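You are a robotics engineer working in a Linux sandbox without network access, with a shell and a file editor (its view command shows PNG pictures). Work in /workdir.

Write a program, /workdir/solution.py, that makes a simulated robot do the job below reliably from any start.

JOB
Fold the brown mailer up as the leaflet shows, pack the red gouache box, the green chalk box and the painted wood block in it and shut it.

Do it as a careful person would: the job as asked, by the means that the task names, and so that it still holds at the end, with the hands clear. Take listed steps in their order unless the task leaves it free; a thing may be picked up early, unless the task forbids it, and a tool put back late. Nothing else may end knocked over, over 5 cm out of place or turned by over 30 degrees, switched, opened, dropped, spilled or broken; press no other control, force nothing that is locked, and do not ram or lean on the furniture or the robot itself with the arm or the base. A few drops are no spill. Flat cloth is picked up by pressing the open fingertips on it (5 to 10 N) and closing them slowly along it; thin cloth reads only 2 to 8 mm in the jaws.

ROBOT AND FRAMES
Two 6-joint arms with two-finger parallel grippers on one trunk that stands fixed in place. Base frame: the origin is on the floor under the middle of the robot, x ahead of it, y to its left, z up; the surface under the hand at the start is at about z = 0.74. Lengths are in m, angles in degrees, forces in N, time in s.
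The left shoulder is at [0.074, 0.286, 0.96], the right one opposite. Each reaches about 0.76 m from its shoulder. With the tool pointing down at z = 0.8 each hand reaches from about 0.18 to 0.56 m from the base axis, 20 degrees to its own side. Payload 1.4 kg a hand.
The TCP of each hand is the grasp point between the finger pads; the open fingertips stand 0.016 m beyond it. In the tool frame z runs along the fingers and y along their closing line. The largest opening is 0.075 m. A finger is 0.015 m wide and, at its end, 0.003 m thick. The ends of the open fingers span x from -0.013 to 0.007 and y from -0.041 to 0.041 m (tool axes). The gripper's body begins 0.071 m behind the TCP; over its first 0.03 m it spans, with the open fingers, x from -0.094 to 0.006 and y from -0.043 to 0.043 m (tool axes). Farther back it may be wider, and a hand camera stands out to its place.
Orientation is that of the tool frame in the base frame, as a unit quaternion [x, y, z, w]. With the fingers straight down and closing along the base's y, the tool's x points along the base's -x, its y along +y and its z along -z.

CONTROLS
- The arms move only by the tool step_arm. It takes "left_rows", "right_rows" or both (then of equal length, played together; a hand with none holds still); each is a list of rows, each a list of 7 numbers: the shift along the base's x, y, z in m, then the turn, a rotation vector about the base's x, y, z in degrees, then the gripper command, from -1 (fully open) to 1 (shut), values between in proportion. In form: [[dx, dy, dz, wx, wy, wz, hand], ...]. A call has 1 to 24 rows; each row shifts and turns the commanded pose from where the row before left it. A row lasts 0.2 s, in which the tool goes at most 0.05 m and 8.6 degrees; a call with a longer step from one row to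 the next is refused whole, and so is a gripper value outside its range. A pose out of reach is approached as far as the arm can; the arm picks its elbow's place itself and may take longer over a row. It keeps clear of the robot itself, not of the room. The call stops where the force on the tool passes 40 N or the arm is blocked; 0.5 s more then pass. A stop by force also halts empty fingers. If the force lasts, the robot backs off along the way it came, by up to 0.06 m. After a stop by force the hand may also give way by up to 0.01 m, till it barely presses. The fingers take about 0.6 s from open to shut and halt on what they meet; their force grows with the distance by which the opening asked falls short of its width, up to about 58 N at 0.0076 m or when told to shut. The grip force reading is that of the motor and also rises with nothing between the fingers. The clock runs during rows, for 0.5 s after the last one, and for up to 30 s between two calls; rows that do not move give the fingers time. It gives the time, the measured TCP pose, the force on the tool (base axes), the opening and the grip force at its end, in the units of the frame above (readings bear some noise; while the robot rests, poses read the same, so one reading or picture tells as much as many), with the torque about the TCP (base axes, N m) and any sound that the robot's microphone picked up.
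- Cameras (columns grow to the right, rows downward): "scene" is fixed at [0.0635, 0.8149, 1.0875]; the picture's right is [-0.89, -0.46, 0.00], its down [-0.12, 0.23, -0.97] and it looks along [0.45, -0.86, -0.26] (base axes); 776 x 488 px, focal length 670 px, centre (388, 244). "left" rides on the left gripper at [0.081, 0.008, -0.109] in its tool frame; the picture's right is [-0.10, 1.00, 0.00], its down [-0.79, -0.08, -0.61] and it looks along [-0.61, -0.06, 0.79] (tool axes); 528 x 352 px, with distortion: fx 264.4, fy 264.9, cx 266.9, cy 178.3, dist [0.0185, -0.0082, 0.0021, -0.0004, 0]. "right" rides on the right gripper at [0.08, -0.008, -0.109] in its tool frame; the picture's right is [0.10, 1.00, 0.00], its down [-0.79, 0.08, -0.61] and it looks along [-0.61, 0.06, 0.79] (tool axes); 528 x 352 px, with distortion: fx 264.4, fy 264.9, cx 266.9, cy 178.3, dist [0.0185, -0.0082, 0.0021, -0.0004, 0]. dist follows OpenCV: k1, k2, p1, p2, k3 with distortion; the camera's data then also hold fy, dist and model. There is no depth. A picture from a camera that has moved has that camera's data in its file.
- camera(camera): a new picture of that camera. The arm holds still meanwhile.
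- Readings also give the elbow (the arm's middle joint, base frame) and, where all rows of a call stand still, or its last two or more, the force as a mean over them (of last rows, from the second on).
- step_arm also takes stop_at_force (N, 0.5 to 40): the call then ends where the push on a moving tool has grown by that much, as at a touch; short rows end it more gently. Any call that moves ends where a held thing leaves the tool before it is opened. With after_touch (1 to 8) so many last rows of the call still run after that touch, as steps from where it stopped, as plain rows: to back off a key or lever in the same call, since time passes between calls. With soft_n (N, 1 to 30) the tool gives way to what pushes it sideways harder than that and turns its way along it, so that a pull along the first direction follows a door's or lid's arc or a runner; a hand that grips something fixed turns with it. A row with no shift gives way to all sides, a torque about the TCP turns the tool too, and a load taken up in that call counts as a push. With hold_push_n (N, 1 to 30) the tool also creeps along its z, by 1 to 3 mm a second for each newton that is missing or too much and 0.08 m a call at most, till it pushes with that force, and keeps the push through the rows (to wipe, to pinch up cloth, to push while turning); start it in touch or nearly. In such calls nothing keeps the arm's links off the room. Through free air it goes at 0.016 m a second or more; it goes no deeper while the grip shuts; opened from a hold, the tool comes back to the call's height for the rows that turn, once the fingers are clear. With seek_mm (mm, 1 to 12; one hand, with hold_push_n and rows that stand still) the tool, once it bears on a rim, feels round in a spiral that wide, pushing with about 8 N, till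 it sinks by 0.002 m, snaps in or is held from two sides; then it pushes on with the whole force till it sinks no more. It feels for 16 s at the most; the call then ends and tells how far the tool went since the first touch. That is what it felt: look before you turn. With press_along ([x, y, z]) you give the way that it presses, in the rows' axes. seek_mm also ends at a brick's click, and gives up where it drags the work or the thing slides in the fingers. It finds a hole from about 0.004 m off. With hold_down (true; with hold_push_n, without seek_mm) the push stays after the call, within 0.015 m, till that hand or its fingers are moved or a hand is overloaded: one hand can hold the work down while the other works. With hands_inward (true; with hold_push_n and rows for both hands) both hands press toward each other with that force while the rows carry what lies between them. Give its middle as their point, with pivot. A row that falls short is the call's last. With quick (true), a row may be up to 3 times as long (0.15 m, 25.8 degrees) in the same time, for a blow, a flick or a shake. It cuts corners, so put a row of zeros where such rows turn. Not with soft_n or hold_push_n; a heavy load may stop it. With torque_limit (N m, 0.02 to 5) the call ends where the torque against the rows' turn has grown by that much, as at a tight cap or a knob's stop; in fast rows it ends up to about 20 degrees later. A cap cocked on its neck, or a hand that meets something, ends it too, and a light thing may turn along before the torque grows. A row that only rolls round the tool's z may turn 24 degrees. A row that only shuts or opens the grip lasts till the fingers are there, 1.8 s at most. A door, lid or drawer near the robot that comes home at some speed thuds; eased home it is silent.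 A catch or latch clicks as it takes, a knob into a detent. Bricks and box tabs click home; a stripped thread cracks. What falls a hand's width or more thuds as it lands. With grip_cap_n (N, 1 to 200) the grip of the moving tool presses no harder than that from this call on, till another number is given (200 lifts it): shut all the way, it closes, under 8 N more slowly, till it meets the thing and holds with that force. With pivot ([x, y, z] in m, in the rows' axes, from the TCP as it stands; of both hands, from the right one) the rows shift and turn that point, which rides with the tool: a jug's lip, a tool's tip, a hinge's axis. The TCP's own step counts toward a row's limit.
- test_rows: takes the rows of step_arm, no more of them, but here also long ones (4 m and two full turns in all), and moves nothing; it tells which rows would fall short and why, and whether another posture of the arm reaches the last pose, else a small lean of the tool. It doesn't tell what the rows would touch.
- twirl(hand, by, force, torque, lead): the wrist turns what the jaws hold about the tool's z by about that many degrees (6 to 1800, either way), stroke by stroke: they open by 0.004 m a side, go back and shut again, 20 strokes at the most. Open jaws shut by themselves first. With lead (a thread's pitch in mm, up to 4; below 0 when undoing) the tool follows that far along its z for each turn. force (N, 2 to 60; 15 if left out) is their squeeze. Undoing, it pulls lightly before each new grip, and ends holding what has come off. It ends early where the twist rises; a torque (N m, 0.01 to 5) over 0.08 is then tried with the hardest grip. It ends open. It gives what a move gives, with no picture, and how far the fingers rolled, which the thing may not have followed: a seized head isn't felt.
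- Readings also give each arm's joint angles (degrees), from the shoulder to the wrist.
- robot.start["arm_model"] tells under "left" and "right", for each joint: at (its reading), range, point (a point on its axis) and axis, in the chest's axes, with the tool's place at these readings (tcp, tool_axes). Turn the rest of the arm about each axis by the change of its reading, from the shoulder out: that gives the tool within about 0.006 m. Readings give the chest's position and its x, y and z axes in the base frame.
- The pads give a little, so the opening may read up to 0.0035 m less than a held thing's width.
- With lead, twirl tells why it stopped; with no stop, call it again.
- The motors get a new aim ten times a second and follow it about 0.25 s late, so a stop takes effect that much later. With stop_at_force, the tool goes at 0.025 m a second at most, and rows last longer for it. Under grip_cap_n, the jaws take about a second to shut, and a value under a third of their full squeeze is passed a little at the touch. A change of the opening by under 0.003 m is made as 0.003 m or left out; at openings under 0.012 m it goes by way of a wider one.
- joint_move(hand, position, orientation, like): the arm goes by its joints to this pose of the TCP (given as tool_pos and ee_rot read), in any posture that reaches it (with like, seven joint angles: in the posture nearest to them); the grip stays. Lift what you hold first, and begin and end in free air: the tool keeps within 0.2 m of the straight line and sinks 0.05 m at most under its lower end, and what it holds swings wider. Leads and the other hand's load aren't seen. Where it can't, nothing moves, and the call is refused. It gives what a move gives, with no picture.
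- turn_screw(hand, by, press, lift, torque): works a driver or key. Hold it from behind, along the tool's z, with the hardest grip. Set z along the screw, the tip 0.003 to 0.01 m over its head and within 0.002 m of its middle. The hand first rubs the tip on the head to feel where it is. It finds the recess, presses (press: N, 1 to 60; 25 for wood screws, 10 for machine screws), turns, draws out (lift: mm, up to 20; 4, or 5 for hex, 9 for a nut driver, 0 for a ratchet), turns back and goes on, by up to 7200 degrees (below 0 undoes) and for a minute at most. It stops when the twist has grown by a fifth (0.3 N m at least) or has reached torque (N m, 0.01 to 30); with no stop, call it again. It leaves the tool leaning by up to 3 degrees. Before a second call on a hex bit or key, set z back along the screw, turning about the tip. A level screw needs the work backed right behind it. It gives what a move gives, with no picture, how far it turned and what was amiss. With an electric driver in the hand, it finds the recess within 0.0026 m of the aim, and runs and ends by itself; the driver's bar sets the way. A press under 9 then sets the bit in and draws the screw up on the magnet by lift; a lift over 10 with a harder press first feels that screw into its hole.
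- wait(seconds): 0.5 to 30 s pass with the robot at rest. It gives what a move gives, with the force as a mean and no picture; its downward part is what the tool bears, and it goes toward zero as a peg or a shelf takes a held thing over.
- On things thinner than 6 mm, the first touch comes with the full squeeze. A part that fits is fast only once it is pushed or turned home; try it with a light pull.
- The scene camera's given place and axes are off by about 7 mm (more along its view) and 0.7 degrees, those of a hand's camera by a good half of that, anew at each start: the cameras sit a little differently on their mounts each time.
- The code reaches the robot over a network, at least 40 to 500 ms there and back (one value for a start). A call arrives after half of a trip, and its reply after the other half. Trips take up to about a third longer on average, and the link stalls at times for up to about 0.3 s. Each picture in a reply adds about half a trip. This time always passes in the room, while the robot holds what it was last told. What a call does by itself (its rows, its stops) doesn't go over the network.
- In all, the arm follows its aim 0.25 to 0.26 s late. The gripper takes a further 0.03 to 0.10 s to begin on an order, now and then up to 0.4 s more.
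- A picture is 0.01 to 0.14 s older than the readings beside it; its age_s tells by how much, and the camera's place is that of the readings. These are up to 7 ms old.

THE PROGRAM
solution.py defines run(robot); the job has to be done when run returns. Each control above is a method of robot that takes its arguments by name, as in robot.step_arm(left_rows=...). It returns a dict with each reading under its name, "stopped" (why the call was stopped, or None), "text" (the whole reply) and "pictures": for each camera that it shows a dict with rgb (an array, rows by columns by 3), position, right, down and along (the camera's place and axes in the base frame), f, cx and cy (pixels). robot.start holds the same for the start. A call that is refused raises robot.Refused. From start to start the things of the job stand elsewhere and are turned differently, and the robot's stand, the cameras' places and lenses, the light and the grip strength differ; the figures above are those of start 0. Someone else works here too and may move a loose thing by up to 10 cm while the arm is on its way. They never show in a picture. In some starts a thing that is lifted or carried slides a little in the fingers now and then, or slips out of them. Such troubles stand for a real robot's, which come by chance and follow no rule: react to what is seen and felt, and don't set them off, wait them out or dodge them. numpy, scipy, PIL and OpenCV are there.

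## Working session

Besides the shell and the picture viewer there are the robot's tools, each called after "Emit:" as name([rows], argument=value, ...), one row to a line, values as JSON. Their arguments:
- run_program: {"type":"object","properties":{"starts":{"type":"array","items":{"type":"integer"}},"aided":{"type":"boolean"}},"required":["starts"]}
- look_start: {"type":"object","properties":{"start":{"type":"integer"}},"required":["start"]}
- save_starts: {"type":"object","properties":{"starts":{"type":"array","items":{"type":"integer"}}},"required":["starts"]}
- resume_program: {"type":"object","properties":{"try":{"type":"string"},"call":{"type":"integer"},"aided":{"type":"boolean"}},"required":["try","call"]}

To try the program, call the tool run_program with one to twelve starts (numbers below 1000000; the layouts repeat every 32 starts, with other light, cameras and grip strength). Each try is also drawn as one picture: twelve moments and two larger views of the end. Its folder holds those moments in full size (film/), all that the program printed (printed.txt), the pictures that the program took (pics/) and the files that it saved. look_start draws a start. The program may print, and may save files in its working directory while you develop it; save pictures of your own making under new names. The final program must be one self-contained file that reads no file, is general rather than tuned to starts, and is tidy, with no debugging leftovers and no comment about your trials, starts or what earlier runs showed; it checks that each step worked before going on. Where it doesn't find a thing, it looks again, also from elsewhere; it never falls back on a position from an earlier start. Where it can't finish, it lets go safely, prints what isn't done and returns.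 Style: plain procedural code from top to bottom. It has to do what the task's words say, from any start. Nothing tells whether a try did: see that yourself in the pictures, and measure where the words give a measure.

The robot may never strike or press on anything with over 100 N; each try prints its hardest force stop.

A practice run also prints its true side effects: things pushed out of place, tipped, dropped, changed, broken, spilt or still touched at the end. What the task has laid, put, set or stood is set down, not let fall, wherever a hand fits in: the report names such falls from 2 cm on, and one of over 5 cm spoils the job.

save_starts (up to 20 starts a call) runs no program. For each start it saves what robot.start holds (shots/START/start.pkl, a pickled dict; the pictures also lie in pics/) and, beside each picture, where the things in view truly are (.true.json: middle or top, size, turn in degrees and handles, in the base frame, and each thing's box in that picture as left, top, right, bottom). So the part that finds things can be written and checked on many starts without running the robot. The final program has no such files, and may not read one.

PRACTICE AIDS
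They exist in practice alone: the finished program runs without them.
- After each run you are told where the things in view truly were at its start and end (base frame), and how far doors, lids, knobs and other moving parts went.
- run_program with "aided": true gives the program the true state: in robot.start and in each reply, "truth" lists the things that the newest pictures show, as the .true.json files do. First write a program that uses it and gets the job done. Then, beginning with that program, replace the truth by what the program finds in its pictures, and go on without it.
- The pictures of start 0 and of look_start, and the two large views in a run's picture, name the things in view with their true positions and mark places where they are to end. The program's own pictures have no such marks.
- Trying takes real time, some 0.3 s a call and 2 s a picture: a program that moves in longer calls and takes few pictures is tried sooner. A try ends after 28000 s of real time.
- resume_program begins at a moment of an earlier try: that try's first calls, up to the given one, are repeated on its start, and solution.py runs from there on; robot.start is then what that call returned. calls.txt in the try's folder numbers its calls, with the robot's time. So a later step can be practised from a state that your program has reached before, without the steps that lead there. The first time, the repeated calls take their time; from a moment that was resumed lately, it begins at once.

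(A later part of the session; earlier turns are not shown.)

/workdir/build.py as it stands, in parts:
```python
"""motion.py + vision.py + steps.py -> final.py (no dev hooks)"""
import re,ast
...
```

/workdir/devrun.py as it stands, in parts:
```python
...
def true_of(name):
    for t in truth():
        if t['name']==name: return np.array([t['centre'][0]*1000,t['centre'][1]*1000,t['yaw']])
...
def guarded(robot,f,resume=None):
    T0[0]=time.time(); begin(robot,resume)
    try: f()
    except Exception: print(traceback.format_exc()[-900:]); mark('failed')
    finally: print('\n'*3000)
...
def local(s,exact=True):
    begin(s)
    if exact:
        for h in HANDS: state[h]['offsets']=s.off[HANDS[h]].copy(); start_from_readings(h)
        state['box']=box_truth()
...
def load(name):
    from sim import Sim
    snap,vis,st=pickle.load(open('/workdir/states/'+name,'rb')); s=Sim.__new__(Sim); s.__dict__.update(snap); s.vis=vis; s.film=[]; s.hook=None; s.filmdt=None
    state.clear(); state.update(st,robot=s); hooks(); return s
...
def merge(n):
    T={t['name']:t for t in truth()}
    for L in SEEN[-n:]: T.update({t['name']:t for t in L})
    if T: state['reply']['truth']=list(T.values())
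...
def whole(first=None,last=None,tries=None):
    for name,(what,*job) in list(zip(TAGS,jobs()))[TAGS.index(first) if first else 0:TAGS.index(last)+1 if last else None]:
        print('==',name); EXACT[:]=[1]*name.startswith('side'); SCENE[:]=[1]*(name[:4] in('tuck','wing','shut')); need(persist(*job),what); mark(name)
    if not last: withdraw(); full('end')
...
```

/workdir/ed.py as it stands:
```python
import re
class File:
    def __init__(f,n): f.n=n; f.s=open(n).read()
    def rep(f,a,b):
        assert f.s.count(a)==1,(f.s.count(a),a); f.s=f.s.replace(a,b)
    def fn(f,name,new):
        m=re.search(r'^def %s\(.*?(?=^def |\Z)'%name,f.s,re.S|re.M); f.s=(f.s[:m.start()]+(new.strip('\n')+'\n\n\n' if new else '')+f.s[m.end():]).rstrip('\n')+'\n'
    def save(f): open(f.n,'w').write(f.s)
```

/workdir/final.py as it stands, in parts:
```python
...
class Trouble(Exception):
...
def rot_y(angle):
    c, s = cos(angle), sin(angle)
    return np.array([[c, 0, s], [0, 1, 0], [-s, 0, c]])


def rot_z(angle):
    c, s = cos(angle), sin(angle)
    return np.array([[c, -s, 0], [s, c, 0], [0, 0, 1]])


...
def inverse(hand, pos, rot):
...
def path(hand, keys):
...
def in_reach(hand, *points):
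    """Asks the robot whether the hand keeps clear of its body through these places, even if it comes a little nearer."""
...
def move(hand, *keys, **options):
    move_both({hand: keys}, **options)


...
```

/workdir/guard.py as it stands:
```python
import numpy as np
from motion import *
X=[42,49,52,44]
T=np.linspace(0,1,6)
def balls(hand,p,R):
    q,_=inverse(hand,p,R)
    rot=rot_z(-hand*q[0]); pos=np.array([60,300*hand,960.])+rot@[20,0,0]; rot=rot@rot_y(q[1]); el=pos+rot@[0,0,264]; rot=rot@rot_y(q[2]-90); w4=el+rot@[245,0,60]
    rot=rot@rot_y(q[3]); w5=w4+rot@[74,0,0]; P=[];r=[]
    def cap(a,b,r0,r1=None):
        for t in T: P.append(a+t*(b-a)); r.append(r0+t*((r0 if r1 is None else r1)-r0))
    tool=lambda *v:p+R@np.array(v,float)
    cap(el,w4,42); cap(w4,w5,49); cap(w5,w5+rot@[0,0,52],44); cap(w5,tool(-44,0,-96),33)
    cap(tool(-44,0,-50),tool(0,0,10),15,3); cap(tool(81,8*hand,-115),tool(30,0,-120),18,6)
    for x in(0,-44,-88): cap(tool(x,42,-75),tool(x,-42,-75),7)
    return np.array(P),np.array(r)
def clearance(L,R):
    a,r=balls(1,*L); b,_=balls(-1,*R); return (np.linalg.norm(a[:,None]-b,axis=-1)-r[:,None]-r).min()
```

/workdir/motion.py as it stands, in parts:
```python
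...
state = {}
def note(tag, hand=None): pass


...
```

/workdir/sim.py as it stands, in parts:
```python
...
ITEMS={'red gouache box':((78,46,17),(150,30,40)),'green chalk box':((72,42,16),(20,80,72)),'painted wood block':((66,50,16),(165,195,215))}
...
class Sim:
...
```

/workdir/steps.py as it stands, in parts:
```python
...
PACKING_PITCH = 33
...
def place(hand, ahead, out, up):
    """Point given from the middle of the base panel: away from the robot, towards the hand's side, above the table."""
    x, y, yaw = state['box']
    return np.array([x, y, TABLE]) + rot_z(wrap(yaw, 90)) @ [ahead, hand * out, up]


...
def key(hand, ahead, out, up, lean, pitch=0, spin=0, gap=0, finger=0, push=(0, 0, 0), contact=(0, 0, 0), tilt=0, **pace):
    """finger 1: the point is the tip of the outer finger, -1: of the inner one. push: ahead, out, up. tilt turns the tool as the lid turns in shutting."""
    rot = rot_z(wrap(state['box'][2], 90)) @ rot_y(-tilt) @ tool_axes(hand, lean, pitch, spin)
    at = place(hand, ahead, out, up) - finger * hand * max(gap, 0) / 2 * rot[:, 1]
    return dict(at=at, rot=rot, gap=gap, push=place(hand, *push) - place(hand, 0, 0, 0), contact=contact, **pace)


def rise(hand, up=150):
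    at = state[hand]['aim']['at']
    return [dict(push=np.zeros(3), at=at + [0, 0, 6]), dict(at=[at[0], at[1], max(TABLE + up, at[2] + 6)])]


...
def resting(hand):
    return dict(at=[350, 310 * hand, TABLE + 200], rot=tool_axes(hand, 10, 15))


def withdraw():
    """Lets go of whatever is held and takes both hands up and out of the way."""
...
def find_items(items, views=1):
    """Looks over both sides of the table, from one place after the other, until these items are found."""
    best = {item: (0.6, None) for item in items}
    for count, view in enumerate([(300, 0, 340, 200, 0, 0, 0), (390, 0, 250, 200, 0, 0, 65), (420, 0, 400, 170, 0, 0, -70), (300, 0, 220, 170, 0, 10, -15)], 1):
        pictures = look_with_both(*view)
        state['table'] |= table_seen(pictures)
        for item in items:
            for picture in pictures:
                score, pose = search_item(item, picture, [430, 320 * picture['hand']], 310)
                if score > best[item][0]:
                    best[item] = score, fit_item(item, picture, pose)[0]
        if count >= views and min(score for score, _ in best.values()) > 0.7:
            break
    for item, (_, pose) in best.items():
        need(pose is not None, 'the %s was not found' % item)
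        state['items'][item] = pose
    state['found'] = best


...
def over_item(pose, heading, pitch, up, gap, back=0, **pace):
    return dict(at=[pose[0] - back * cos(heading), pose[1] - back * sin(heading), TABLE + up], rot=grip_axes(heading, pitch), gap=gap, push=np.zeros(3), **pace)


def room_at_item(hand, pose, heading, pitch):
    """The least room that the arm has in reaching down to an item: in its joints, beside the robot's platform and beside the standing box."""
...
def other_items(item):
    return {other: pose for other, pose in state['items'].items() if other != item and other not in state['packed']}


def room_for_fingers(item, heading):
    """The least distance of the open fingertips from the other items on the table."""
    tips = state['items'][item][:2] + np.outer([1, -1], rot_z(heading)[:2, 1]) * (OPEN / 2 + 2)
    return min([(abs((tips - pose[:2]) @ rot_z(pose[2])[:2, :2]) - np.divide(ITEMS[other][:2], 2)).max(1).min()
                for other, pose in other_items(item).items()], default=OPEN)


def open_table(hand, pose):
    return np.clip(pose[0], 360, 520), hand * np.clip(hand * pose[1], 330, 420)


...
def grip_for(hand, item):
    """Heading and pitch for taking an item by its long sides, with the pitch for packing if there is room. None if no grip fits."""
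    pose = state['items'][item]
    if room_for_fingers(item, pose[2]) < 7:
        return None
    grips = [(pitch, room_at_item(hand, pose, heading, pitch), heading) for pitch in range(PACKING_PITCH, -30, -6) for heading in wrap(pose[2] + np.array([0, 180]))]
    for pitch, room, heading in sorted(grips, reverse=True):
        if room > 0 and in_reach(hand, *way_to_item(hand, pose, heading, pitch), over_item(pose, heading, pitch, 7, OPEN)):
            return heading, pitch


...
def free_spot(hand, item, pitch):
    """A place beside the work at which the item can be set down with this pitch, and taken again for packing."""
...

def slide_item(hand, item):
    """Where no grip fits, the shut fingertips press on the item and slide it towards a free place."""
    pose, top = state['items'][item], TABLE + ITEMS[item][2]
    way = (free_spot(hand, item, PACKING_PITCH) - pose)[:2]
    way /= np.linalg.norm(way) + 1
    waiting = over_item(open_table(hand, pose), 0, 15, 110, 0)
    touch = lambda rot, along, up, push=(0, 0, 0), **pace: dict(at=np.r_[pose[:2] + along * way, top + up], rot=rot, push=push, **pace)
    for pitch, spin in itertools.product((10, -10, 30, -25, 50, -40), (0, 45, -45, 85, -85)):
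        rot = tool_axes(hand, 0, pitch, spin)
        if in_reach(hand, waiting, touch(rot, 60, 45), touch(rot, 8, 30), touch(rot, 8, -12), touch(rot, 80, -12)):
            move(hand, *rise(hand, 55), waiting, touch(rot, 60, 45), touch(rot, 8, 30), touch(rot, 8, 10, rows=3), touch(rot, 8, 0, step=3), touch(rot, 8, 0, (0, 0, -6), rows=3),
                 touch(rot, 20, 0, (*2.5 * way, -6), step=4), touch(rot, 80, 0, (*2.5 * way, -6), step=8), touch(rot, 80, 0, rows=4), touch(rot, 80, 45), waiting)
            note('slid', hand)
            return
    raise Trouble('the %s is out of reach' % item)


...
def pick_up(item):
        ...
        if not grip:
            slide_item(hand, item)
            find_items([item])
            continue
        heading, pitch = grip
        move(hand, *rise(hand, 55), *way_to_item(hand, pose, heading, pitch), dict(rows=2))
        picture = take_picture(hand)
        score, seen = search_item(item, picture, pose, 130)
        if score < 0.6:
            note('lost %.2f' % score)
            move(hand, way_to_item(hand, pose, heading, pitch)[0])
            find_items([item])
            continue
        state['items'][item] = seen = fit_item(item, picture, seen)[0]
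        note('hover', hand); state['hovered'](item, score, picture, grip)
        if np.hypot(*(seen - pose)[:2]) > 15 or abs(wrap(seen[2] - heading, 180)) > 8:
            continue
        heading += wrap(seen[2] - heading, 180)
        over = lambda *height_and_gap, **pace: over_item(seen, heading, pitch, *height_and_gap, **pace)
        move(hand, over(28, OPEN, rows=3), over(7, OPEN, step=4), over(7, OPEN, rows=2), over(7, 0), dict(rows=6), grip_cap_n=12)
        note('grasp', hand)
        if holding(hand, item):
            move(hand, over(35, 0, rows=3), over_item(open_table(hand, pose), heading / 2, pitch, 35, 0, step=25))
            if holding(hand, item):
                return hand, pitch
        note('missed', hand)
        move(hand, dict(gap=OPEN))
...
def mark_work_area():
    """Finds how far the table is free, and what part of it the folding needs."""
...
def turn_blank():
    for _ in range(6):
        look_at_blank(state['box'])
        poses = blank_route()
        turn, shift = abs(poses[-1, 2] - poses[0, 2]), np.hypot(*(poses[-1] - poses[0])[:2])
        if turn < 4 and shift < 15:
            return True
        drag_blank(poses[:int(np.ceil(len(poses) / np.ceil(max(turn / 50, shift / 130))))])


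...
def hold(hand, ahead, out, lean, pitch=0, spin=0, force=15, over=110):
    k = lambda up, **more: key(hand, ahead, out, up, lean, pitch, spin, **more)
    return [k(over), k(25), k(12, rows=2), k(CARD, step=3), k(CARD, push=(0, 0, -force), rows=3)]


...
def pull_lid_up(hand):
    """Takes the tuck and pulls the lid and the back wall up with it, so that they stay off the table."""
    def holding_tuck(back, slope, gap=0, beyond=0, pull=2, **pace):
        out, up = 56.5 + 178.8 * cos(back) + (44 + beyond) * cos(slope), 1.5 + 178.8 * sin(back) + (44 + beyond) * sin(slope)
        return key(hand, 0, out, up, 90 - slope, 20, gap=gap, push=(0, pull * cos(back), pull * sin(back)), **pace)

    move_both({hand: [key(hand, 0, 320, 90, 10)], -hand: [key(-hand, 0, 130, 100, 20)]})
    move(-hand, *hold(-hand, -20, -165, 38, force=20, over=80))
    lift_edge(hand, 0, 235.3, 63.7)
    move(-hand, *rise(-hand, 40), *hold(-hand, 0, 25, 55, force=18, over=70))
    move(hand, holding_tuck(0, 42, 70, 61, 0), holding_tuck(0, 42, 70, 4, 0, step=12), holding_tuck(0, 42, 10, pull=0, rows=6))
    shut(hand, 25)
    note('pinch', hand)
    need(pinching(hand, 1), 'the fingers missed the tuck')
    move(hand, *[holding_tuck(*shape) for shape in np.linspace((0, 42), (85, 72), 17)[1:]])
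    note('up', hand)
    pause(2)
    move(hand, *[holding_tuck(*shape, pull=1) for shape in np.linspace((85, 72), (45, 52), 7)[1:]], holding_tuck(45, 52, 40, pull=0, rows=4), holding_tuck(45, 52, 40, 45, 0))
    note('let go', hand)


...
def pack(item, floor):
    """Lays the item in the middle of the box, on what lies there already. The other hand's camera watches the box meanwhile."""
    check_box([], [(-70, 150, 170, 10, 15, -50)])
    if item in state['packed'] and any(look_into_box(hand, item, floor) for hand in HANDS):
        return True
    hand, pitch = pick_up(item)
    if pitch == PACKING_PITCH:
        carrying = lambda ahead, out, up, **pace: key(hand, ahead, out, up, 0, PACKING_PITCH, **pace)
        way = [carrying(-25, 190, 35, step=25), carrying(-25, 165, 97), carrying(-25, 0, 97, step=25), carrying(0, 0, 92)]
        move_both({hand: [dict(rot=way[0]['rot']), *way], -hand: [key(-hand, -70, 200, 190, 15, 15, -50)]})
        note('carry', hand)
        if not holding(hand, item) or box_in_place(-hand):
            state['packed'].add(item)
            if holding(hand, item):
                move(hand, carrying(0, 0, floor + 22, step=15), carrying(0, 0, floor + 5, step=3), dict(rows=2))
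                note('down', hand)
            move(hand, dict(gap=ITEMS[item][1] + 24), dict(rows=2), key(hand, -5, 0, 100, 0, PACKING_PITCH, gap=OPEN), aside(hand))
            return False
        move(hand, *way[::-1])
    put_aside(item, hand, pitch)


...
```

```bash
cd /workdir; cat > p.py <<'EOF'
from ed import File
f=File('steps.py')
f.rep("hold(-hand, -20, -165, 38, force=20, over=80)","hold(-hand, -20, -165, 38, force=18, over=80)")
f.rep("over = lambda *height_and_gap, **pace: over_item(seen, heading, pitch, *height_and_gap, **pace)",
      "over = lambda up, gap, **pace: over_item(seen, heading, pitch, up, gap, -4 * (pitch == PACKING_PITCH), **pace)")
f.rep("-hand: [key(-hand, -70, 200, 190, 15, 15, -50)]})\n        note('carry'","-hand: [key(-hand, -70, 235, 190, 20, 15, -50)]})\n        note('carry'")
f.rep("    for _ in range(6):\n        look_at_blank","    for slack in (1, 1, 1, 1.3, 1.6, 2, 2):\n        look_at_blank")
f.rep("if turn < 4 and shift < 15:","if turn < 4 * slack and shift < 15 * slack:")
f.rep("if score < 0.6:\n            note('lost","if score < 0.5:\n            note('lost")
f.rep("best = {item: (0.6, None) for item in items}","best = {item: (0.5, None) for item in items}")
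f.fn('room_for_fingers','''
def room_beside(item, points):
    """The least distance of these points from the other items on the table."""
    return min([(abs((points - pose[:2]) @ rot_z(pose[2])[:2, :2]) - np.divide(ITEMS[other][:2], 2)).max(-1).min()
                for other, pose in other_items(item).items()], default=OPEN)
''')
f.rep("    if room_for_fingers(item, pose[2]) < 7:","    if room_beside(item, pose[:2] + np.outer([1, -1], rot_z(pose[2])[:2, 1]) * (OPEN / 2 + 2)) < 7:")
f.fn('slide_item','''
def push_item(hand, item):
    """Where no grip fits, the shut fingertips push the item towards a free place."""
    pose = state['items'][item]
    x, y, _ = free_spot(hand, item, PACKING_PITCH) - pose
    for turn, pitch, heading in itertools.product((0, 30, -30, 60, -60, 90, -90, 120, -120), range(15, -46, -15), (0, 45, -45, 90, -90)):
        way = rot_z(np.degrees(np.arctan2(y, x)) + turn)[:, 0]
        half = abs(way @ rot_z(pose[2]))[:2] @ ITEMS[item][:2] / 2
        first, last = pose - (half + 20) * way, pose + (55 - half) * way
        at = lambda spot, up, **more: over_item(spot, heading, pitch, up, 0, **more)
        keys = [over_item(open_table(hand, pose), heading / 2, 15, 110, 0), at(first, 55, back=20), at(first, 28, rows=3), at(first, 8, step=4), at(last, 8, step=8), at(last, 55)]
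        if (room_beside(item, first[:2]) > 20 and last[0] > min(first[0], state['edge'] + 100)
                and min(room_at_item(hand, spot, heading, pitch) for spot in (first, last)) > 0 and in_reach(hand, *keys)):
            move(hand, *rise(hand, 55), *keys, keys[0])
            note('pushed %d %d %d' % (turn, pitch, heading), hand)
            return
    raise Trouble('the %s is out of reach' % item)
''')
f.rep("            slide_item(hand, item)","            push_item(hand, item)")
f.save()
EOF
python3 p.py; cat t24.py | head -40; cat drys dry.py; grep -n "def test_rows" -A25 sim.py
```

```text
from devrun import *
import json,glob
state.update(box=np.array([392,0,-90.]),folds={'front':90})
for n in range(32):
    T={}
    for f in glob.glob('shots/%d/pics/*.true.json'%n):
        d=json.load(open(f)); d=d if isinstance(d,list) else d.get('things',d)
        for t in d: T[t['name']]=t
    o=''
    for it in ITEMS:
        if it not in T: o+=' | ?'; continue
        t=T[it]; p=np.array([t['centre'][0]*1000,t['centre'][1]*1000,t['yaw']]); h,hd,pt=grip_for(p); r=room_at_item(h,p,hd,pt)
        o+=' | %4d %4d h%4d p%3d r%3d%s'%(p[0],p[1],hd,pt,r,'!' if r<0 else ' ')
    print('%2d'%n,o)
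#!/bin/bash
# drys N N N ...  (two at a time)
printf '%s\n' "$@" | xargs -P2 -I{} sh -c 'python3 dry.py {} > /tmp/d{}.txt 2>&1'
for n in "$@"; do echo "--- $n: $(grep MARK /tmp/d$n.txt | tail -1)"; grep -E "Trying|Trouble|WRONG|Error|STOP|centred|platform|leaflet| end " /tmp/d$n.txt | cut -c1-150; done
"""run solution.py on the stand-in through the same wrapper"""
import sys,os,runpy; sys.path.insert(0,'/workdir')
from sim import Sim
n=int(sys.argv[1]); d='/tmp/dry%d'%n
os.makedirs(d,exist_ok=True); os.chdir(d)
import devrun
devrun.OVERRIDE[:]=[1]; s=Sim(n,err=1,seed=n); s.cards={(0,0):0}; devrun.SHOW[0]=4
mark=devrun.mark
def both(name): mark(name); devrun.save('d%d_%s'%(n,name))
devrun.mark=both
runpy.run_path('/workdir/solution.py')['run'](s)
178:    def test_rows(s,**k): return {"text":"every row is in reach"}
179-    def wait(s,seconds): s.run(seconds); return s.reply()
180-    def camera(s,camera):
181-        s.run(.1); r=dict(stopped=None,text='taken',pictures={camera:s.picture(camera) if s.render else None}); s.ncalls+=1
182-        if s.aided: r['truth']=s.truth()
183-        return r
184-    def picture(s,c):
185-        dp,dR=s.mount[c]
186-        if c=='scene':
187-            cam=dict(s.scene); A=dR@np.array([cam['right'],cam['down'],cam['along']]).T; p=cam['position']+dp; size=(776,488); skip=()
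188-        else:
189-            pc,Ac=map(np.array,CAMS[c]); p,R=fk(c,s.q(c)); A=R@Ac.T
190-            cam=dict(position=p+R@pc,right=A[:,0],down=A[:,1],along=A[:,2],f=264.4,fy=264.4,cx=266.9,cy=178.3,dist=np.zeros(5),age_s=.03)
191-            p,R=fk(c,s.q(c)+s.off[c]); p=p+R@(pc+dp); A=R@dR@Ac.T; size=(528,352); skip=s.own[c]
192-        im=s.draw(p,A,cam['f']*2,(cam['cx']*2+.5,cam['cy']*2+.5),(size[0]*2,size[1]*2),skip=skip)
193-        im=cv2.GaussianBlur(cv2.resize(im,size,interpolation=cv2.INTER_AREA),(0,0),.6)+s.rng.normal(0,2.5,(size[1],size[0],3))
194-        cam['rgb']=np.clip(im,0,255).astype('u1'); return cam
195-    def draw(s,p,A,f,c,size,xs=None,skip=(),outline=False):
196-        xp,xm=xs or (s.d.xpos,s.d.xmat); im=np.full((size[1],size[0],3),(170,165,160),'f4'); Z=np.zeros((size[1],size[0]),'f4'); light=np.array([-.35,.45,.82])
197-        X=((np.arange(size[0])-c[0])/f).astype('f4'); Y=((np.arange(size[1])-c[1])/f).astype('f4')
198-        for k,(b,F,col,_) in enumerate(s.vis):
199-            if k in skip: continue
200-            i=s.m.body(b).id; R=xm[i].reshape(3,3); Rc=A.T@R; t=A.T@(xp[i]-p)
201-            for n,P in F:
202-                Q=P@Rc.T+t; nc=Rc@n; dd=nc@Q[0]
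203-                if dd>-1e-6 or Q[:,2].max()<.02: continue
```

```bash
cd /workdir; cat > t28.py <<'EOF'
from devrun import *
import steps,collections
class R:
    Refused=KeyError; ncalls=0
    def test_rows(s,**k): return {'text':''}
n,st=pickle.load(open('runs/066_start87/cleared.pkl','rb')); state.update(st,robot=R())
steps.move=lambda *a,**k:None
out=[]
steps.note=lambda tag,hand=None:out.append(tag)
item='red gouache box'
for folds,box in(({},state['box']),({'front':90},np.array([386.,0,-90]))):
  state['folds']=folds; state['box']=box
  for x in(180,200,220,240,280,400,560,620):
    line=''
    for y in(-130,-170,-210,-300,-450):
        for yaw in(0,45,90,135):
            state['items']={item:np.array([x,y,yaw*1.])}
            if grip_for(-1,item): line+=' ok'; continue
            t=time.time()
            try: push_item(-1,item); line+=' [%s]'%out[-1][7:]
            except Trouble: line+=' XX'
        line+=' |'
    print(x,line)
EOF
time python3 t28.py
```

```text
180  [-30 -45 0] [-30 -45 0] [-30 -45 0] [-30 -45 0] | [-30 -45 0] [-30 -45 0] [-30 -45 0] [-30 -45 0] | [120 -45 0] [120 -45 0] [120 -45 0] [120 -45 0] | [-60 -45 0] [-60 -45 0] [-60 -45 0] [-60 -45 0] | [60 -45 0] [60 -45 0] [60 -45 0] [60 -45 0] |
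200  [0 -45 0] [0 -45 0] [-30 -45 0] [0 -45 0] | [-30 -45 0] [0 -45 0] [-30 -45 0] [-30 -45 0] | [-30 -45 0] [0 -45 0] [-30 -45 0] [-30 -45 0] | [-60 -45 0] [-30 -45 0] [-60 -45 0] [-30 -45 0] | [30 -45 0] [30 -45 0] [30 -45 0] [30 -45 0] |
220  ok ok [0 -45 0] ok | ok ok [0 -45 0] ok | ok ok [0 -45 0] ok | ok ok [0 -45 0] ok | ok ok [0 -45 0] ok |
240  ok ok ok ok | ok ok ok ok | ok ok ok ok | ok ok ok ok | ok ok ok ok |
280  ok ok ok ok | ok ok ok ok | ok ok ok ok | ok ok ok ok | ok ok ok ok |
400  ok ok ok ok | ok ok ok ok | ok ok ok ok | ok ok ok ok | ok ok ok ok |
560  ok ok ok ok | ok ok ok ok | ok ok ok ok | ok ok ok ok | ok ok ok ok |
620  ok ok XX XX | ok ok XX ok | ok ok XX ok | ok ok XX ok | ok XX XX ok |
180  XX XX XX XX | XX XX XX XX | [120 -45 -45] [120 -45 0] [120 -45 0] [120 -45 0] | [-60 -45 0] [-60 -45 0] [-60 -45 0] [-60 -45 0] | [60 -45 0] [60 -45 0] [60 -45 0] [60 -45 0] |
200  XX [0 -45 -45] XX XX | [-30 -45 -45] [0 -45 -45] [-30 -45 -45] [-30 -45 -45] | [-30 -45 -45] [-30 -45 -45] [-30 -45 -45] [-30 -45 -45] | [-60 -45 0] [-30 -45 0] [-60 -45 0] [-30 -45 0] | [30 -45 0] [30 -45 0] [30 -45 0] [30 -45 0] |
220  [0 -45 -45] XX XX [0 -45 -45] | [0 -45 -45] [0 -45 -45] [0 -45 -45] ok | [0 -45 -45] [0 -45 -45] [0 -45 -45] ok | ok ok [0 -45 0] ok | ok ok [0 -45 0] ok |
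240  [-30 15 90] [-30 15 90] ok [-30 15 90] | [30 -45 -45] [30 -45 -45] ok ok | [0 -45 -45] [0 -30 -45] ok ok | ok ok ok ok | ok ok ok ok |
280  XX XX ok ok | [0 -45 -90] [0 -45 -90] ok ok | [0 -15 -45] [0 -15 -45] ok ok | ok ok ok ok | ok ok ok ok |
400  XX XX XX XX | XX XX XX XX | ok [60 -45 -90] [60 -45 -90] [60 -45 -90] | ok ok ok ok | ok ok ok ok |
560  [30 -15 -90] ok ok [0 -45 -90] | [30 15 45] ok ok [30 15 45] | ok ok ok [0 15 45] | ok ok ok ok | ok ok ok ok |
620  XX ok XX XX | XX ok XX ok | ok ok XX ok | ok ok XX ok | ok XX XX ok |
real	0m8.377s
user	0m8.160s
sys	0m0.279s
```

```bash
cd /workdir; cat > p.py <<'EOF'
from ed import File
f=File('steps.py')
f.fn('room_at_item','''
def room_at(hand, *points):
    """The least room that the arm has at these points: in its joints, beside the robot's platform and beside the standing box."""
    room, sizes = [], np.array([45, 45, 45, 25, 25])
    for point in points:
        parts = point['at'] + np.array([(89, 0, -136), (-44, 0, -182), (-90, 0, -80), (-90, 55, -70), (-90, -55, -70)]) @ point['rot'].T
        room += [inverse(hand, point['at'] - FINGER_TIP * point['rot'][:, 2], point['rot'])[1] - 8,
                 (np.hypot(np.maximum(parts[:, 0] - 150, 0), np.maximum(parts[:, 2] - 893, 0)) - sizes).min()]
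        if state['folds']:
            room.append((np.linalg.norm(np.maximum(abs(parts[:, :2] - state['box'][:2]) - [62, 145], 0), axis=1) - sizes).min() + 5)
    return min(room)


def room_at_item(hand, pose, heading, pitch):
    return room_at(hand, over_item(pose, heading, pitch, 7, 0), over_item(pose, heading, pitch, 55, 0, 20))
''')
f.fn('push_item','''
def push_item(hand, item):
    """Where no grip fits, the flat of the shut fingers pushes the item towards a free place."""
    pose = state['items'][item]
    x, y, _ = free_spot(hand, item, PACKING_PITCH) - pose
    for turn, lean, spin in itertools.product((0, 30, -30, 60, -60, 90, -90, 120, -120), (0, 15, 30, -20, 40), (90, -90)):
        axes = rot_z(np.degrees(np.arctan2(y, x)) + turn)
        way, half = axes[:2, 0], abs(axes[:2, 0] @ rot_z(pose[2])[:2, :2]) @ ITEMS[item][:2] / 2
        at = lambda along, up, **pace: dict(at=np.r_[pose[:2] + (along - half) * way, TABLE + up], rot=axes @ rot_y(lean) @ rot_z(spin) @ DOWN, **pace)
        keys = [at(0, 70), at(-22, 28, rows=4), at(-22, 8, step=4), at(55, 8, step=8), at(55, 70)]
        waiting = over_item(open_table(hand, pose), 0, 15, 110, 0)
        safe = room_beside(item, keys[2]['at'][:2]) > 20 and pose[0] + 55 * way[0] > min(pose[0], state['edge'] + 60)
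        if safe and room_at(hand, *keys) > 0 and in_reach(hand, waiting, *keys):
            move(hand, *rise(hand, 55), waiting, *keys, waiting)
            note('pushed %d %d %d' % (turn, lean, spin), hand)
            return
    raise Trouble('the %s is out of reach' % item)
''')
f.save()
EOF
python3 p.py; python3 t28.py
```

```text
180  XX XX XX XX | XX XX XX XX | XX XX XX XX | XX XX XX XX | XX XX XX XX |
200  XX [30 40 90] [30 40 90] XX | XX XX XX XX | XX XX [60 40 -90] XX | XX [0 40 90] [0 40 90] XX | XX XX XX XX |
220  ok ok [30 40 90] ok | ok ok [30 30 90] ok | ok ok [30 40 90] ok | ok ok [0 30 90] ok | ok ok [0 40 -90] ok |
240  ok ok ok ok | ok ok ok ok | ok ok ok ok | ok ok ok ok | ok ok ok ok |
280  ok ok ok ok | ok ok ok ok | ok ok ok ok | ok ok ok ok | ok ok ok ok |
400  ok ok ok ok | ok ok ok ok | ok ok ok ok | ok ok ok ok | ok ok ok ok |
560  ok ok ok ok | ok ok ok ok | ok ok ok ok | ok ok ok ok | ok ok ok ok |
620  ok ok [0 40 90] [0 40 90] | ok ok [0 40 90] ok | ok ok [0 40 90] ok | ok ok [0 30 90] ok | ok [0 30 90] [0 30 90] ok |
180  XX XX XX XX | XX XX XX XX | XX XX XX XX | XX XX XX XX | XX XX XX XX |
200  XX XX XX XX | XX XX XX XX | XX XX [60 40 -90] XX | XX [0 40 90] [0 40 90] XX | XX XX XX XX |
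220  XX XX XX XX | XX XX XX ok | XX XX [60 30 -90] ok | ok ok [0 30 90] ok | ok ok [0 40 -90] ok |
240  XX XX ok XX | XX XX ok ok | XX XX ok ok | ok ok ok ok | ok ok ok ok |
280  XX XX ok ok | [-90 15 90] XX ok ok | [90 15 -90] [90 15 -90] ok ok | ok ok ok ok | ok ok ok ok |
400  XX XX XX XX | [0 30 90] [0 40 90] [0 40 90] [0 40 90] | ok [0 30 90] [0 30 90] [0 30 90] | ok ok ok ok | ok ok ok ok |
560  XX ok ok XX | [30 40 90] ok ok [-90 30 -90] | ok ok ok [0 15 90] | ok ok ok ok | ok ok ok ok |
620  [-30 30 90] ok [-30 30 90] [-30 30 90] | [0 40 90] ok [0 40 90] ok | ok ok [0 40 90] ok | ok ok [0 30 90] ok | ok [0 30 90] [0 30 90] ok |
```

```bash
cd /workdir; cat > p.py <<'EOF'
from ed import File
f=File('steps.py')
f.rep("room, sizes = [], np.array([45, 45, 45, 25, 25])","room, sizes = [], np.array([45, 45, 45, 25, 25, 15])")
f.rep("(-90, 55, -70), (-90, -55, -70)])","(-90, 55, -70), (-90, -55, -70), (0, 0, 0)])")
f.rep("for turn, lean, spin in itertools.product((0, 30, -30, 60, -60, 90, -90, 120, -120),","for least, turn, lean, spin in itertools.product((0, -20), (0, 30, -30, 60, -60, 90, -90, 120, -120),")
f.rep("room_at(hand, *keys) > 0 and","room_at(hand, *keys) > least and")
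f.save()
EOF
python3 p.py; python3 t28.py
cat > t29.py <<'EOF'
from devrun import *
from sim import Sim
import steps,sys
n,st=pickle.load(open('runs/066_start87/cleared.pkl','rb'))
for p in [(.225,-.164,44),(.22,-.2,90),(.2,-.3,80),(.62,-.3,90)]:
    s=Sim(15,mailer=(.45,.15,-90),items=[p,(.5,-.55,0),(.45,.55,0)],render=False); s.cards={(0,0):0}; local(s)
    state.update({k:st[k] for k in('table','work area','edge')},folds={},packed=set(),items={'red gouache box':true_of('red gouache box')})
    a=true_of('red gouache box'); move(-1,resting(-1))
    push_item(-1,'red gouache box'); print(a,'->',true_of('red gouache box'))
EOF
python3 t29.py
```

```text
180  XX XX [30 40 90] XX | XX XX [60 40 -90] XX | XX XX XX XX | XX XX [0 40 90] XX | XX XX [0 40 -90] XX |
200  [30 40 90] [30 30 90] [30 30 90] [30 40 90] | [30 40 90] [30 40 90] [30 30 90] [30 40 90] | [60 40 -90] [60 40 -90] [30 40 90] [60 30 -90] | [0 40 90] [0 30 90] [0 30 90] [0 40 90] | [0 40 -90] [0 40 -90] [0 40 -90] [0 40 -90] |
220  ok ok [30 40 90] ok | ok ok [30 30 90] ok | ok ok [30 40 90] ok | ok ok [0 30 90] ok | ok ok [0 40 -90] ok |
240  ok ok ok ok | ok ok ok ok | ok ok ok ok | ok ok ok ok | ok ok ok ok |
280  ok ok ok ok | ok ok ok ok | ok ok ok ok | ok ok ok ok | ok ok ok ok |
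400  ok ok ok ok | ok ok ok ok | ok ok ok ok | ok ok ok ok | ok ok ok ok |
560  ok ok ok ok | ok ok ok ok | ok ok ok ok | ok ok ok ok | ok ok ok ok |
620  ok ok [0 40 90] [0 40 90] | ok ok [0 40 90] ok | ok ok [0 40 90] ok | ok ok [0 30 90] ok | ok [0 30 90] [0 30 90] ok |
180  XX XX XX XX | XX XX [60 40 -90] XX | XX XX XX XX | XX XX [0 40 90] XX | XX XX [0 40 -90] XX |
200  XX XX XX XX | [60 40 -90] [60 40 -90] [60 30 -90] [60 40 -90] | [60 40 -90] [60 40 -90] [60 30 -90] [60 30 -90] | [0 40 90] [0 30 90] [0 30 90] [0 40 90] | [0 40 -90] [0 40 -90] [0 40 -90] [0 40 -90] |
220  XX XX XX XX | [60 30 -90] [60 30 -90] [60 30 -90] ok | [0 40 90] [0 30 90] [60 30 -90] ok | ok ok [0 30 90] ok | ok ok [0 40 -90] ok |
240  XX XX ok XX | [60 15 -90] XX ok ok | [0 30 90] [30 15 90] ok ok | ok ok ok ok | ok ok ok ok |
280  [90 0 -90] [90 0 -90] ok ok | [60 0 -90] [60 0 -90] ok ok | [90 15 -90] [90 15 -90] ok ok | ok ok ok ok | ok ok ok ok |
400  [0 40 90] [30 40 90] XX XX | [0 30 90] [0 30 90] [0 30 90] [0 30 90] | ok [0 15 90] [0 15 90] [-30 40 90] | ok ok ok ok | ok ok ok ok |
560  [30 30 90] ok ok [30 30 90] | [30 40 90] ok ok [-90 30 -90] | ok ok ok [0 15 90] | ok ok ok ok | ok ok ok ok |
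620  [-30 30 90] ok [-30 30 90] [-30 30 90] | [0 40 90] ok [0 40 90] ok | ok ok [0 40 90] ok | ok ok [0 30 90] ok | ok [0 30 90] [0 30 90] ok |
  5  15 pushed 30 30 90 r e(0,1,0) w0 F(0,0,0) g0 box(-63,-4,2)  {tflap|leaflet 957} <leaflet|T 957>
[ 220.4382 -163.74     56.5   ] -> [-4166.6356  -255.0707    81.    ]
  5  15 pushed 30 30 90 r e(0,1,-1) w0 F(0,0,0) g0 box(-63,-4,2)  {tflap|leaflet 957} <leaflet|T 957>
[ 215.2417 -200.       90.    ] -> [-4800.4623  -200.        90.    ]
  5  15 pushed 0 30 90 r e(0,0,0) w0 F(0,0,0) g0 box(-63,-4,2)  {tflap|leaflet 957} <leaflet|T 957>
[ 200. -300.   80.] -> [ 200. -300.   80.]
  5  15 pushed 0 30 90 r e(-1,-1,-1) w0 F(0,0,0) g0 box(-65,-6,2)  {tflap|leaflet 864 rf1|table 3 rf-1|table 2 rf-1|red gouache box 5} <leaflet|T 864>
[ 620. -300.   90.] -> [ 583.8034 -311.2683   99.    ]
```

```bash
cd /workdir; sed -i 's/Sim(15,mailer=(.45,.15,-90),/Sim(23,/; s/(.5,-.55,0),(.45,.55,0)/(.5,-.58,0),(.45,.58,0)/' t29.py; python3 t29.py; grep -n "table" sim.py | head -8 | cut -c1-220
```

```text
  5  15 pushed 30 30 90 r e(1,0,0) w0 F(0,0,0) g0  {rf-1|red gouache box 5} <>
[ 225. -164.   44.] -> [ 263.261 -178.948   57.3  ]
  5  15 pushed 30 30 90 r e(1,0,-1) w0 F(0,0,0) g0  {rf-1|red gouache box 7} <>
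[ 220. -200.   90.] -> [ 259.0143 -218.2413   74.8   ]
  5  15 pushed 0 30 90 r e(0,0,0) w0 F(0,0,0) g0  {rf-1|red gouache box 7} <>
[ 200. -300.   80.] -> [ 239.4968 -319.3952   69.9   ]
  5  15 pushed 0 30 90 r e(-2,0,-1) w0 F(0,0,0) g0  {rf1|table 2 rf-1|table 0 rf-1|red gouache box 4} <>
[ 620. -300.   90.] -> [ 583.4273 -311.4824   99.3   ]
55:        W=f'<geom name="table" type="box" pos="{s.edge+.5} 0 .69" size=".5 .9 .05" friction=".6 .005 .0001" priority="1"/>'; s.vis.append(('world',faces(box((s.edge+.5,0,.72),(.5,.9,.02))),(133,149,138),None))
135:                    if getattr(s,'cards',0) and not(ra or rb) and 'table' not in(a,b):
```

```bash
cd /workdir; cat > solution.py <<'EOF'
import sys; sys.path.insert(0,'/workdir')
from devrun import *
def go():
    whole('survey','survey'); find_items(ITEMS,2); mark_work_area()
    for item in list(ITEMS)[:2]:
        a=true_of(item); push_item(-1,item); find_items([item]); merge(4); print(item,a,'->',true_of(item))
    withdraw()
def run(robot): guarded(robot,go)
EOF
```

```text
(no output)
```

Emit:
run_program(starts=[23,25], aided=true)

```text
start 23: the program ran to its end; ended at 56 s after 52 calls; force stops 0; side effects: none; picture: runs/067_start23/film.png
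truly, at the start (base frame, m): brown mailer middle [0.32, 0.168, 0.741], turned -131.0 degrees; red gouache box middle [0.222, -0.162, 0.748], turned -136.0 degrees; brown mailer inside top [0.323, 0.165, 0.743], turned -131.0 degrees; green chalk box middle [0.351, -0.154, 0.748], turned -6.0 degrees; painted wood block middle [0.287, 0.491, 0.748], turned -59.0 degrees; brown mailer right back ear middle [0.315, 0.024, 0.741], turned to 0.0 degrees (shut 90.0, open 0.0); brown mailer right wall top middle [0.214, 0.044, 0.741], turned to 0.0 degrees (shut 90.0, open 0.0); brown mailer right outer wall middle [0.239, 0.073, 0.741], turned to -0.0 degrees (shut 90.0, open 0.0); brown mailer right inner wall middle [0.19, 0.016, 0.741], turned to 0.0 degrees (shut 90.0, open 0.0); brown mailer right lid wing middle [0.388, -0.03, 0.741], turned to 0.0 degrees (shut 90.0, open 0.0); brown mailer left front ear middle [0.326, 0.312, 0.741], turned to -0.0 degrees (shut 90.0, open 0.0); brown mailer front wall middle [0.252, 0.227, 0.741], turned to 0.0 degrees (shut 90.0, open 0.0); brown mailer back wall middle [0.39, 0.108, 0.741], turned to -0.0 degrees (shut 90.0, open 0.0); brown mailer left outer wall middle [0.402, 0.263, 0.741], turned to -0.0 degrees (shut 90.0, open 0.0); brown mailer right front ear middle [0.179, 0.141, 0.741], turned to -0.0 degrees (shut 90.0, open 0.0); brown mailer left wall top middle [0.427, 0.292, 0.741], turned to 0.0 degrees (shut 90.0, open 0.0)
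truly, at the end (base frame, m): brown mailer middle [0.32, 0.168, 0.741], turned -131.0 degrees; red gouache box middle [0.222, -0.162, 0.748], turned -136.0 degrees; brown mailer inside top [0.323, 0.165, 0.743], turned -131.0 degrees; green chalk box middle [0.351, -0.154, 0.748], turned -6.0 degrees; painted wood block middle [0.287, 0.491, 0.748], turned -59.0 degrees; yellow cloth middle [0.527, -0.425, 0.761], its own corners [[0.469, -0.4, 0.741], [0.499, -0.51, 0.741], [0.558, -0.515, 0.741], [0.622, -0.313, 0.741]], 27% lying open; brown mailer left inner wall middle [0.451, 0.32, 0.741], turned to 0.0 degrees (shut 90.0, open 0.0); brown mailer left wall top middle [0.427, 0.292, 0.741], turned to 0.0 degrees (shut 90.0, open 0.0); brown mailer left front ear middle [0.326, 0.312, 0.741], turned to -0.0 degrees (shut 90.0, open 0.0); brown mailer left outer wall middle [0.402, 0.263, 0.741], turned to -0.0 degrees (shut 90.0, open 0.0); brown mailer left back ear middle [0.462, 0.195, 0.741], turned to 0.0 degrees (shut 90.0, open 0.0); brown mailer front wall middle [0.252, 0.227, 0.741], turned to 0.0 degrees (shut 90.0, open 0.0); brown mailer left lid wing middle [0.526, 0.13, 0.741], turned to 0.0 degrees (shut 90.0, open 0.0); brown mailer back wall middle [0.39, 0.108, 0.741], turned to -0.0 degrees (shut 90.0, open 0.0); blue t-shirt middle [0.531, 0.738, 0.772], its own corners (two of the hem, then the upper outer ends) [[0.536, 0.659, 0.741], [0.527, 0.731, 0.741], [0.629, 0.787, 0.741], [0.454, 0.683, 0.741]], the middle of its top edge [0.553, 0.822, 0.745], 21% lying open; brown mailer lid middle [0.457, 0.05, 0.741], turned to -0.0 degrees (shut 90.0, open 0.0)
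truly, parts that move: brown mailer right back ear turns from 90 (shut) to 0 (open) degrees: 0 at the start, 0 to 0 on the way, 0 at the end; brown mailer right wall top turns from 90 (shut) to 0 (open) degrees: 0 at the start, 0 to 0 on the way, 0 at the end; brown mailer right outer wall turns from 90 (shut) to 0 (open) degrees: -0 at the start, -0 to -0 on the way, -0 at the end; brown mailer right inner wall turns from 90 (shut) to 0 (open) degrees: 0 at the start, 0 to 0 on the way, 0 at the end; brown mailer right lid wing turns from 90 (shut) to 0 (open) degrees: 0 at the start, 0 to 0 on the way, 0 at the end; brown mailer left front ear turns from 90 (shut) to 0 (open) degrees: -0 at the start, -0 to -0 on the way, -0 at the end; brown mailer front wall turns from 90 (shut) to 0 (open) degrees: 0 at the start, 0 to 0 on the way, 0 at the end; brown mailer back wall turns from 90 (shut) to 0 (open) degrees: -0 at the start, -0 to -0 on the way, -0 at the end

start 25: the program ran to its end; ended at 71 s after 57 calls; force stops 0; side effects: none; picture: runs/067_start25/film.png
truly, at the start (base frame, m): brown mailer middle [0.405, 0.103, 0.741], turned -127.0 degrees; red gouache box middle [0.272, -0.252, 0.748], turned -105.0 degrees; brown mailer inside top [0.408, 0.101, 0.743], turned -127.0 degrees; green chalk box middle [0.492, -0.27, 0.748], turned -72.0 degrees; painted wood block middle [0.377, 0.397, 0.748], turned -13.0 degrees; brown mailer front wall middle [0.332, 0.157, 0.741], turned to 0.0 degrees (shut 90.0, open 0.0); brown mailer left front ear middle [0.4, 0.247, 0.741], turned to -0.0 degrees (shut 90.0, open 0.0); brown mailer right inner wall middle [0.286, -0.058, 0.741], turned to 0.0 degrees (shut 90.0, open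 0.0); brown mailer left outer wall middle [0.48, 0.204, 0.741], turned to -0.0 degrees (shut 90.0, open 0.0); brown mailer right wall top middle [0.308, -0.028, 0.741], turned to 0.0 degrees (shut 90.0, open 0.0); brown mailer right front ear middle [0.266, 0.066, 0.741], turned to -0.0 degrees (shut 90.0, open 0.0); brown mailer left wall top middle [0.502, 0.234, 0.741], turned to 0.0 degrees (shut 90.0, open 0.0); brown mailer right outer wall middle [0.33, 0.002, 0.741], turned to -0.0 degrees (shut 90.0, open 0.0); brown mailer left inner wall middle [0.524, 0.264, 0.741], turned to 0.0 degrees (shut 90.0, open 0.0); brown mailer right back ear middle [0.41, -0.041, 0.741], turned to 0.0 degrees (shut 90.0, open 0.0); brown mailer back wall middle [0.478, 0.049, 0.741], turned to -0.0 degrees (shut 90.0, open 0.0)
truly, at the end (base frame, m): brown mailer middle [0.405, 0.103, 0.741], turned -127.0 degrees; red gouache box middle [0.307, -0.285, 0.748], turned -106.0 degrees; brown mailer inside top [0.408, 0.101, 0.743], turned -127.0 degrees; green chalk box middle [0.461, -0.302, 0.748], turned -52.0 degrees; painted wood block middle [0.377, 0.397, 0.748], turned -13.0 degrees; brown mailer left front ear middle [0.4, 0.247, 0.741], turned to -0.0 degrees (shut 90.0, open 0.0); brown mailer front wall middle [0.332, 0.157, 0.741], turned to 0.0 degrees (shut 90.0, open 0.0); brown mailer left outer wall middle [0.48, 0.204, 0.741], turned to -0.0 degrees (shut 90.0, open 0.0); brown mailer left wall top middle [0.502, 0.234, 0.741], turned to 0.0 degrees (shut 90.0, open 0.0); brown mailer left inner wall middle [0.524, 0.264, 0.741], turned to 0.0 degrees (shut 90.0, open 0.0); brown mailer left back ear middle [0.544, 0.14, 0.741], turned to 0.0 degrees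 (shut 90.0, open 0.0); brown mailer right front ear middle [0.266, 0.066, 0.741], turned to -0.0 degrees (shut 90.0, open 0.0); brown mailer right inner wall middle [0.286, -0.058, 0.741], turned to 0.0 degrees (shut 90.0, open 0.0); brown mailer right lid wing middle [0.487, -0.089, 0.741], turned to 0.0 degrees (shut 90.0, open 0.0); brown mailer right back ear middle [0.41, -0.041, 0.741], turned to 0.0 degrees (shut 90.0, open 0.0); brown mailer right wall top middle [0.308, -0.028, 0.741], turned to 0.0 degrees (shut 90.0, open 0.0)
truly, parts that move: brown mailer front wall turns from 90 (shut) to 0 (open) degrees: 0 at the start, 0 to 0 on the way, 0 at the end; brown mailer left front ear turns from 90 (shut) to 0 (open) degrees: -0 at the start, -0 to -0 on the way, -0 at the end; brown mailer right inner wall turns from 90 (shut) to 0 (open) degrees: 0 at the start, 0 to 0 on the way, 0 at the end; brown mailer left outer wall turns from 90 (shut) to 0 (open) degrees: -0 at the start, -0 to -0 on the way, -0 at the end; brown mailer right wall top turns from 90 (shut) to 0 (open) degrees: 0 at the start, 0 to 0 on the way, 0 at the end; brown mailer right front ear turns from 90 (shut) to 0 (open) degrees: -0 at the start, -0 to -0 on the way, -0 at the end; brown mailer left wall top turns from 90 (shut) to 0 (open) degrees: 0 at the start, 0 to 0 on the way, 0 at the end; brown mailer right outer wall turns from 90 (shut) to 0 (open) degrees: -0 at the start, -0 to -0 on the way, -0 at the end
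```

```bash
cd /workdir; grep -hv '^$' runs/067*/printed.txt | cut -c1-190
```

```text
== survey
 36  39 agree [195 189 158 179 177 212 164 181 119 141 114 188 111 137 171 166  83  64 149 201]
 36  39 survey box(2,2,0)
MARK survey call 36 real 42
         edge 129.0 far 645.0 lid hand -1 box [ 317.8  166.1 -131.4] red 0.78 [-6.1 -7.3 -0.7] gre 0.93 [-13.2  -7.7  -0.8] pai 0.92 [ 0.7  0.8 -0.5]
Traceback (most recent call last):
  File "/workdir/devrun.py", line 83, in guarded
    try: f()
         ~^^
  File "solution.py", line 6, in go
    a=true_of(item); push_item(-1,item); find_items([item]); merge(4); print(item,a,'->',true_of(item))
                     ~~~~~~~~~^^^^^^^^^
  File "/workdir/steps.py", line 210, in push_item
    raise Trouble('the %s is out of reach' % item)
motion.Trouble: the red gouache box is out of reach
MARK failed call 52 real 58
== survey
 30  27 agree [196 191 183 187 202 230 176 204 171 136 162 184 185 161 191 193 126 119 189 214] margin4
 30  27 survey box(5,-3,-1)
MARK survey call 30 real 30
         edge 174.0 far 726.0 lid hand -1 box [ 399.9  105.8 -126.1] red 0.77 [-8.9 -4.4  0.6] gre 1.15 [-8.1  1.6  0.5] pai 0.96 [-6.1  7.4  1.1]
 41  49 pushed 0 30 90 r e(-4,2,-2) w1 F(3,-1,1) g0
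red gouache box [ 272. -252. -105.] -> [ 307. -285. -106.]
 48  62 pushed 0 0 90 r e(-1,0,-4) w1 F(3,-2,0) g0
green chalk box [ 492. -270.  -72.] -> [ 461. -302.  -52.]
```

```bash
cd /workdir; cat > solution.py <<'EOF'
import sys; sys.path.insert(0,'/workdir')
from devrun import *
import steps
def go():
    find_items(ITEMS,2); mark_work_area(); item='red gouache box'; R=state['robot']; old=R.test_rows
    def tr(**k):
        o=old(**k); print('   ',o['text'][:260].replace('\n',' ')); return o
    R.test_rows=tr; reach=steps.in_reach
    def ir(hand,*pts):
        print([(np.round(p['at']).tolist()) for p in pts[-3:]],np.round(pts[-1]['rot'][:,2],2),np.round(pts[-1]['rot'][:,0],2)); r=reach(hand,*pts); print('   ->',r); return r
    steps.in_reach=ir
    move(-1,resting(-1)); print(state['items'][item],grip_for(-1,item)); push_item(-1,item)
def run(robot): guarded(robot,go,('067_start23','survey'))
EOF
```

```text
(no output)
```

Emit:
resume_program(try="067_start23", call=36, aided=true)

```text
start 23: the program ran to its end; ended at 58 s after 18 calls; force stops 0; side effects: none; picture: runs/068_start23/film.png
truly, at the start (base frame, m): brown mailer middle [0.32, 0.168, 0.741], turned -131.0 degrees; red gouache box middle [0.222, -0.162, 0.748], turned -136.0 degrees; brown mailer inside top [0.323, 0.165, 0.743], turned -131.0 degrees; green chalk box middle [0.351, -0.154, 0.748], turned -6.0 degrees; painted wood block middle [0.287, 0.491, 0.748], turned -59.0 degrees; brown mailer right back ear middle [0.315, 0.024, 0.741], turned to 0.0 degrees (shut 90.0, open 0.0); brown mailer right wall top middle [0.214, 0.044, 0.741], turned to 0.0 degrees (shut 90.0, open 0.0); brown mailer right outer wall middle [0.239, 0.073, 0.741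], turned to -0.0 degrees (shut 90.0, open 0.0); brown mailer right inner wall middle [0.19, 0.016, 0.741], turned to 0.0 degrees (shut 90.0, open 0.0); brown mailer right lid wing middle [0.388, -0.03, 0.741], turned to 0.0 degrees (shut 90.0, open 0.0); brown mailer left front ear middle [0.326, 0.312, 0.741], turned to -0.0 degrees (shut 90.0, open 0.0); brown mailer front wall middle [0.252, 0.227, 0.741], turned to 0.0 degrees (shut 90.0, open 0.0); brown mailer back wall middle [0.39, 0.108, 0.741], turned to -0.0 degrees (shut 90.0, open 0.0); brown mailer left outer wall middle [0.402, 0.263, 0.741], turned to -0.0 degrees (shut 90.0, open 0.0); brown mailer right front ear middle [0.179, 0.141, 0.741], turned to -0.0 degrees (shut 90.0, open 0.0); brown mailer left wall top middle [0.427, 0.292, 0.741], turned to 0.0 degrees (shut 90.0, open 0.0)
truly, at the end (base frame, m): brown mailer middle [0.32, 0.168, 0.741], turned -131.0 degrees; red gouache box middle [0.222, -0.162, 0.748], turned -136.0 degrees; brown mailer inside top [0.323, 0.165, 0.743], turned -131.0 degrees; green chalk box middle [0.351, -0.154, 0.748], turned -6.0 degrees; painted wood block middle [0.287, 0.491, 0.748], turned -59.0 degrees; brown mailer left inner wall middle [0.451, 0.32, 0.741], turned to 0.0 degrees (shut 90.0, open 0.0); brown mailer left wall top middle [0.427, 0.292, 0.741], turned to 0.0 degrees (shut 90.0, open 0.0); brown mailer left front ear middle [0.326, 0.312, 0.741], turned to -0.0 degrees (shut 90.0, open 0.0); brown mailer left outer wall middle [0.402, 0.263, 0.741], turned to -0.0 degrees (shut 90.0, open 0.0); brown mailer left back ear middle [0.462, 0.195, 0.741], turned to 0.0 degrees (shut 90.0, open 0.0); yellow cloth middle [0.527, -0.425, 0.761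], its own corners [[0.469, -0.4, 0.741], [0.499, -0.51, 0.741], [0.558, -0.515, 0.741], [0.622, -0.313, 0.741]], 27% lying open; brown mailer front wall middle [0.252, 0.227, 0.741], turned to 0.0 degrees (shut 90.0, open 0.0); brown mailer left lid wing middle [0.526, 0.13, 0.741], turned to 0.0 degrees (shut 90.0, open 0.0); brown mailer back wall middle [0.39, 0.108, 0.741], turned to -0.0 degrees (shut 90.0, open 0.0); brown mailer right lid wing middle [0.388, -0.03, 0.741], turned to 0.0 degrees (shut 90.0, open 0.0); blue t-shirt middle [0.531, 0.738, 0.772], its own corners (two of the hem, then the upper outer ends) [[0.536, 0.659, 0.741], [0.527, 0.731, 0.741], [0.629, 0.787, 0.741], [0.454, 0.683, 0.741]], the middle of its top edge [0.553, 0.822, 0.745], 21% lying open
truly, parts that move: brown mailer right back ear turns from 90 (shut) to 0 (open) degrees: 0 at the start, 0 to 0 on the way, 0 at the end; brown mailer right wall top turns from 90 (shut) to 0 (open) degrees: 0 at the start, 0 to 0 on the way, 0 at the end; brown mailer right outer wall turns from 90 (shut) to 0 (open) degrees: -0 at the start, -0 to -0 on the way, -0 at the end; brown mailer right inner wall turns from 90 (shut) to 0 (open) degrees: 0 at the start, 0 to 0 on the way, 0 at the end; brown mailer right lid wing turns from 90 (shut) to 0 (open) degrees: 0 at the start, 0 to 0 on the way, 0 at the end; brown mailer left front ear turns from 90 (shut) to 0 (open) degrees: -0 at the start, -0 to -0 on the way, -0 at the end; brown mailer front wall turns from 90 (shut) to 0 (open) degrees: 0 at the start, 0 to 0 on the way, 0 at the end; brown mailer back wall turns from 90 (shut) to 0 (open) degrees: -0 at the start, -0 to -0 on the way, -0 at the end
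```

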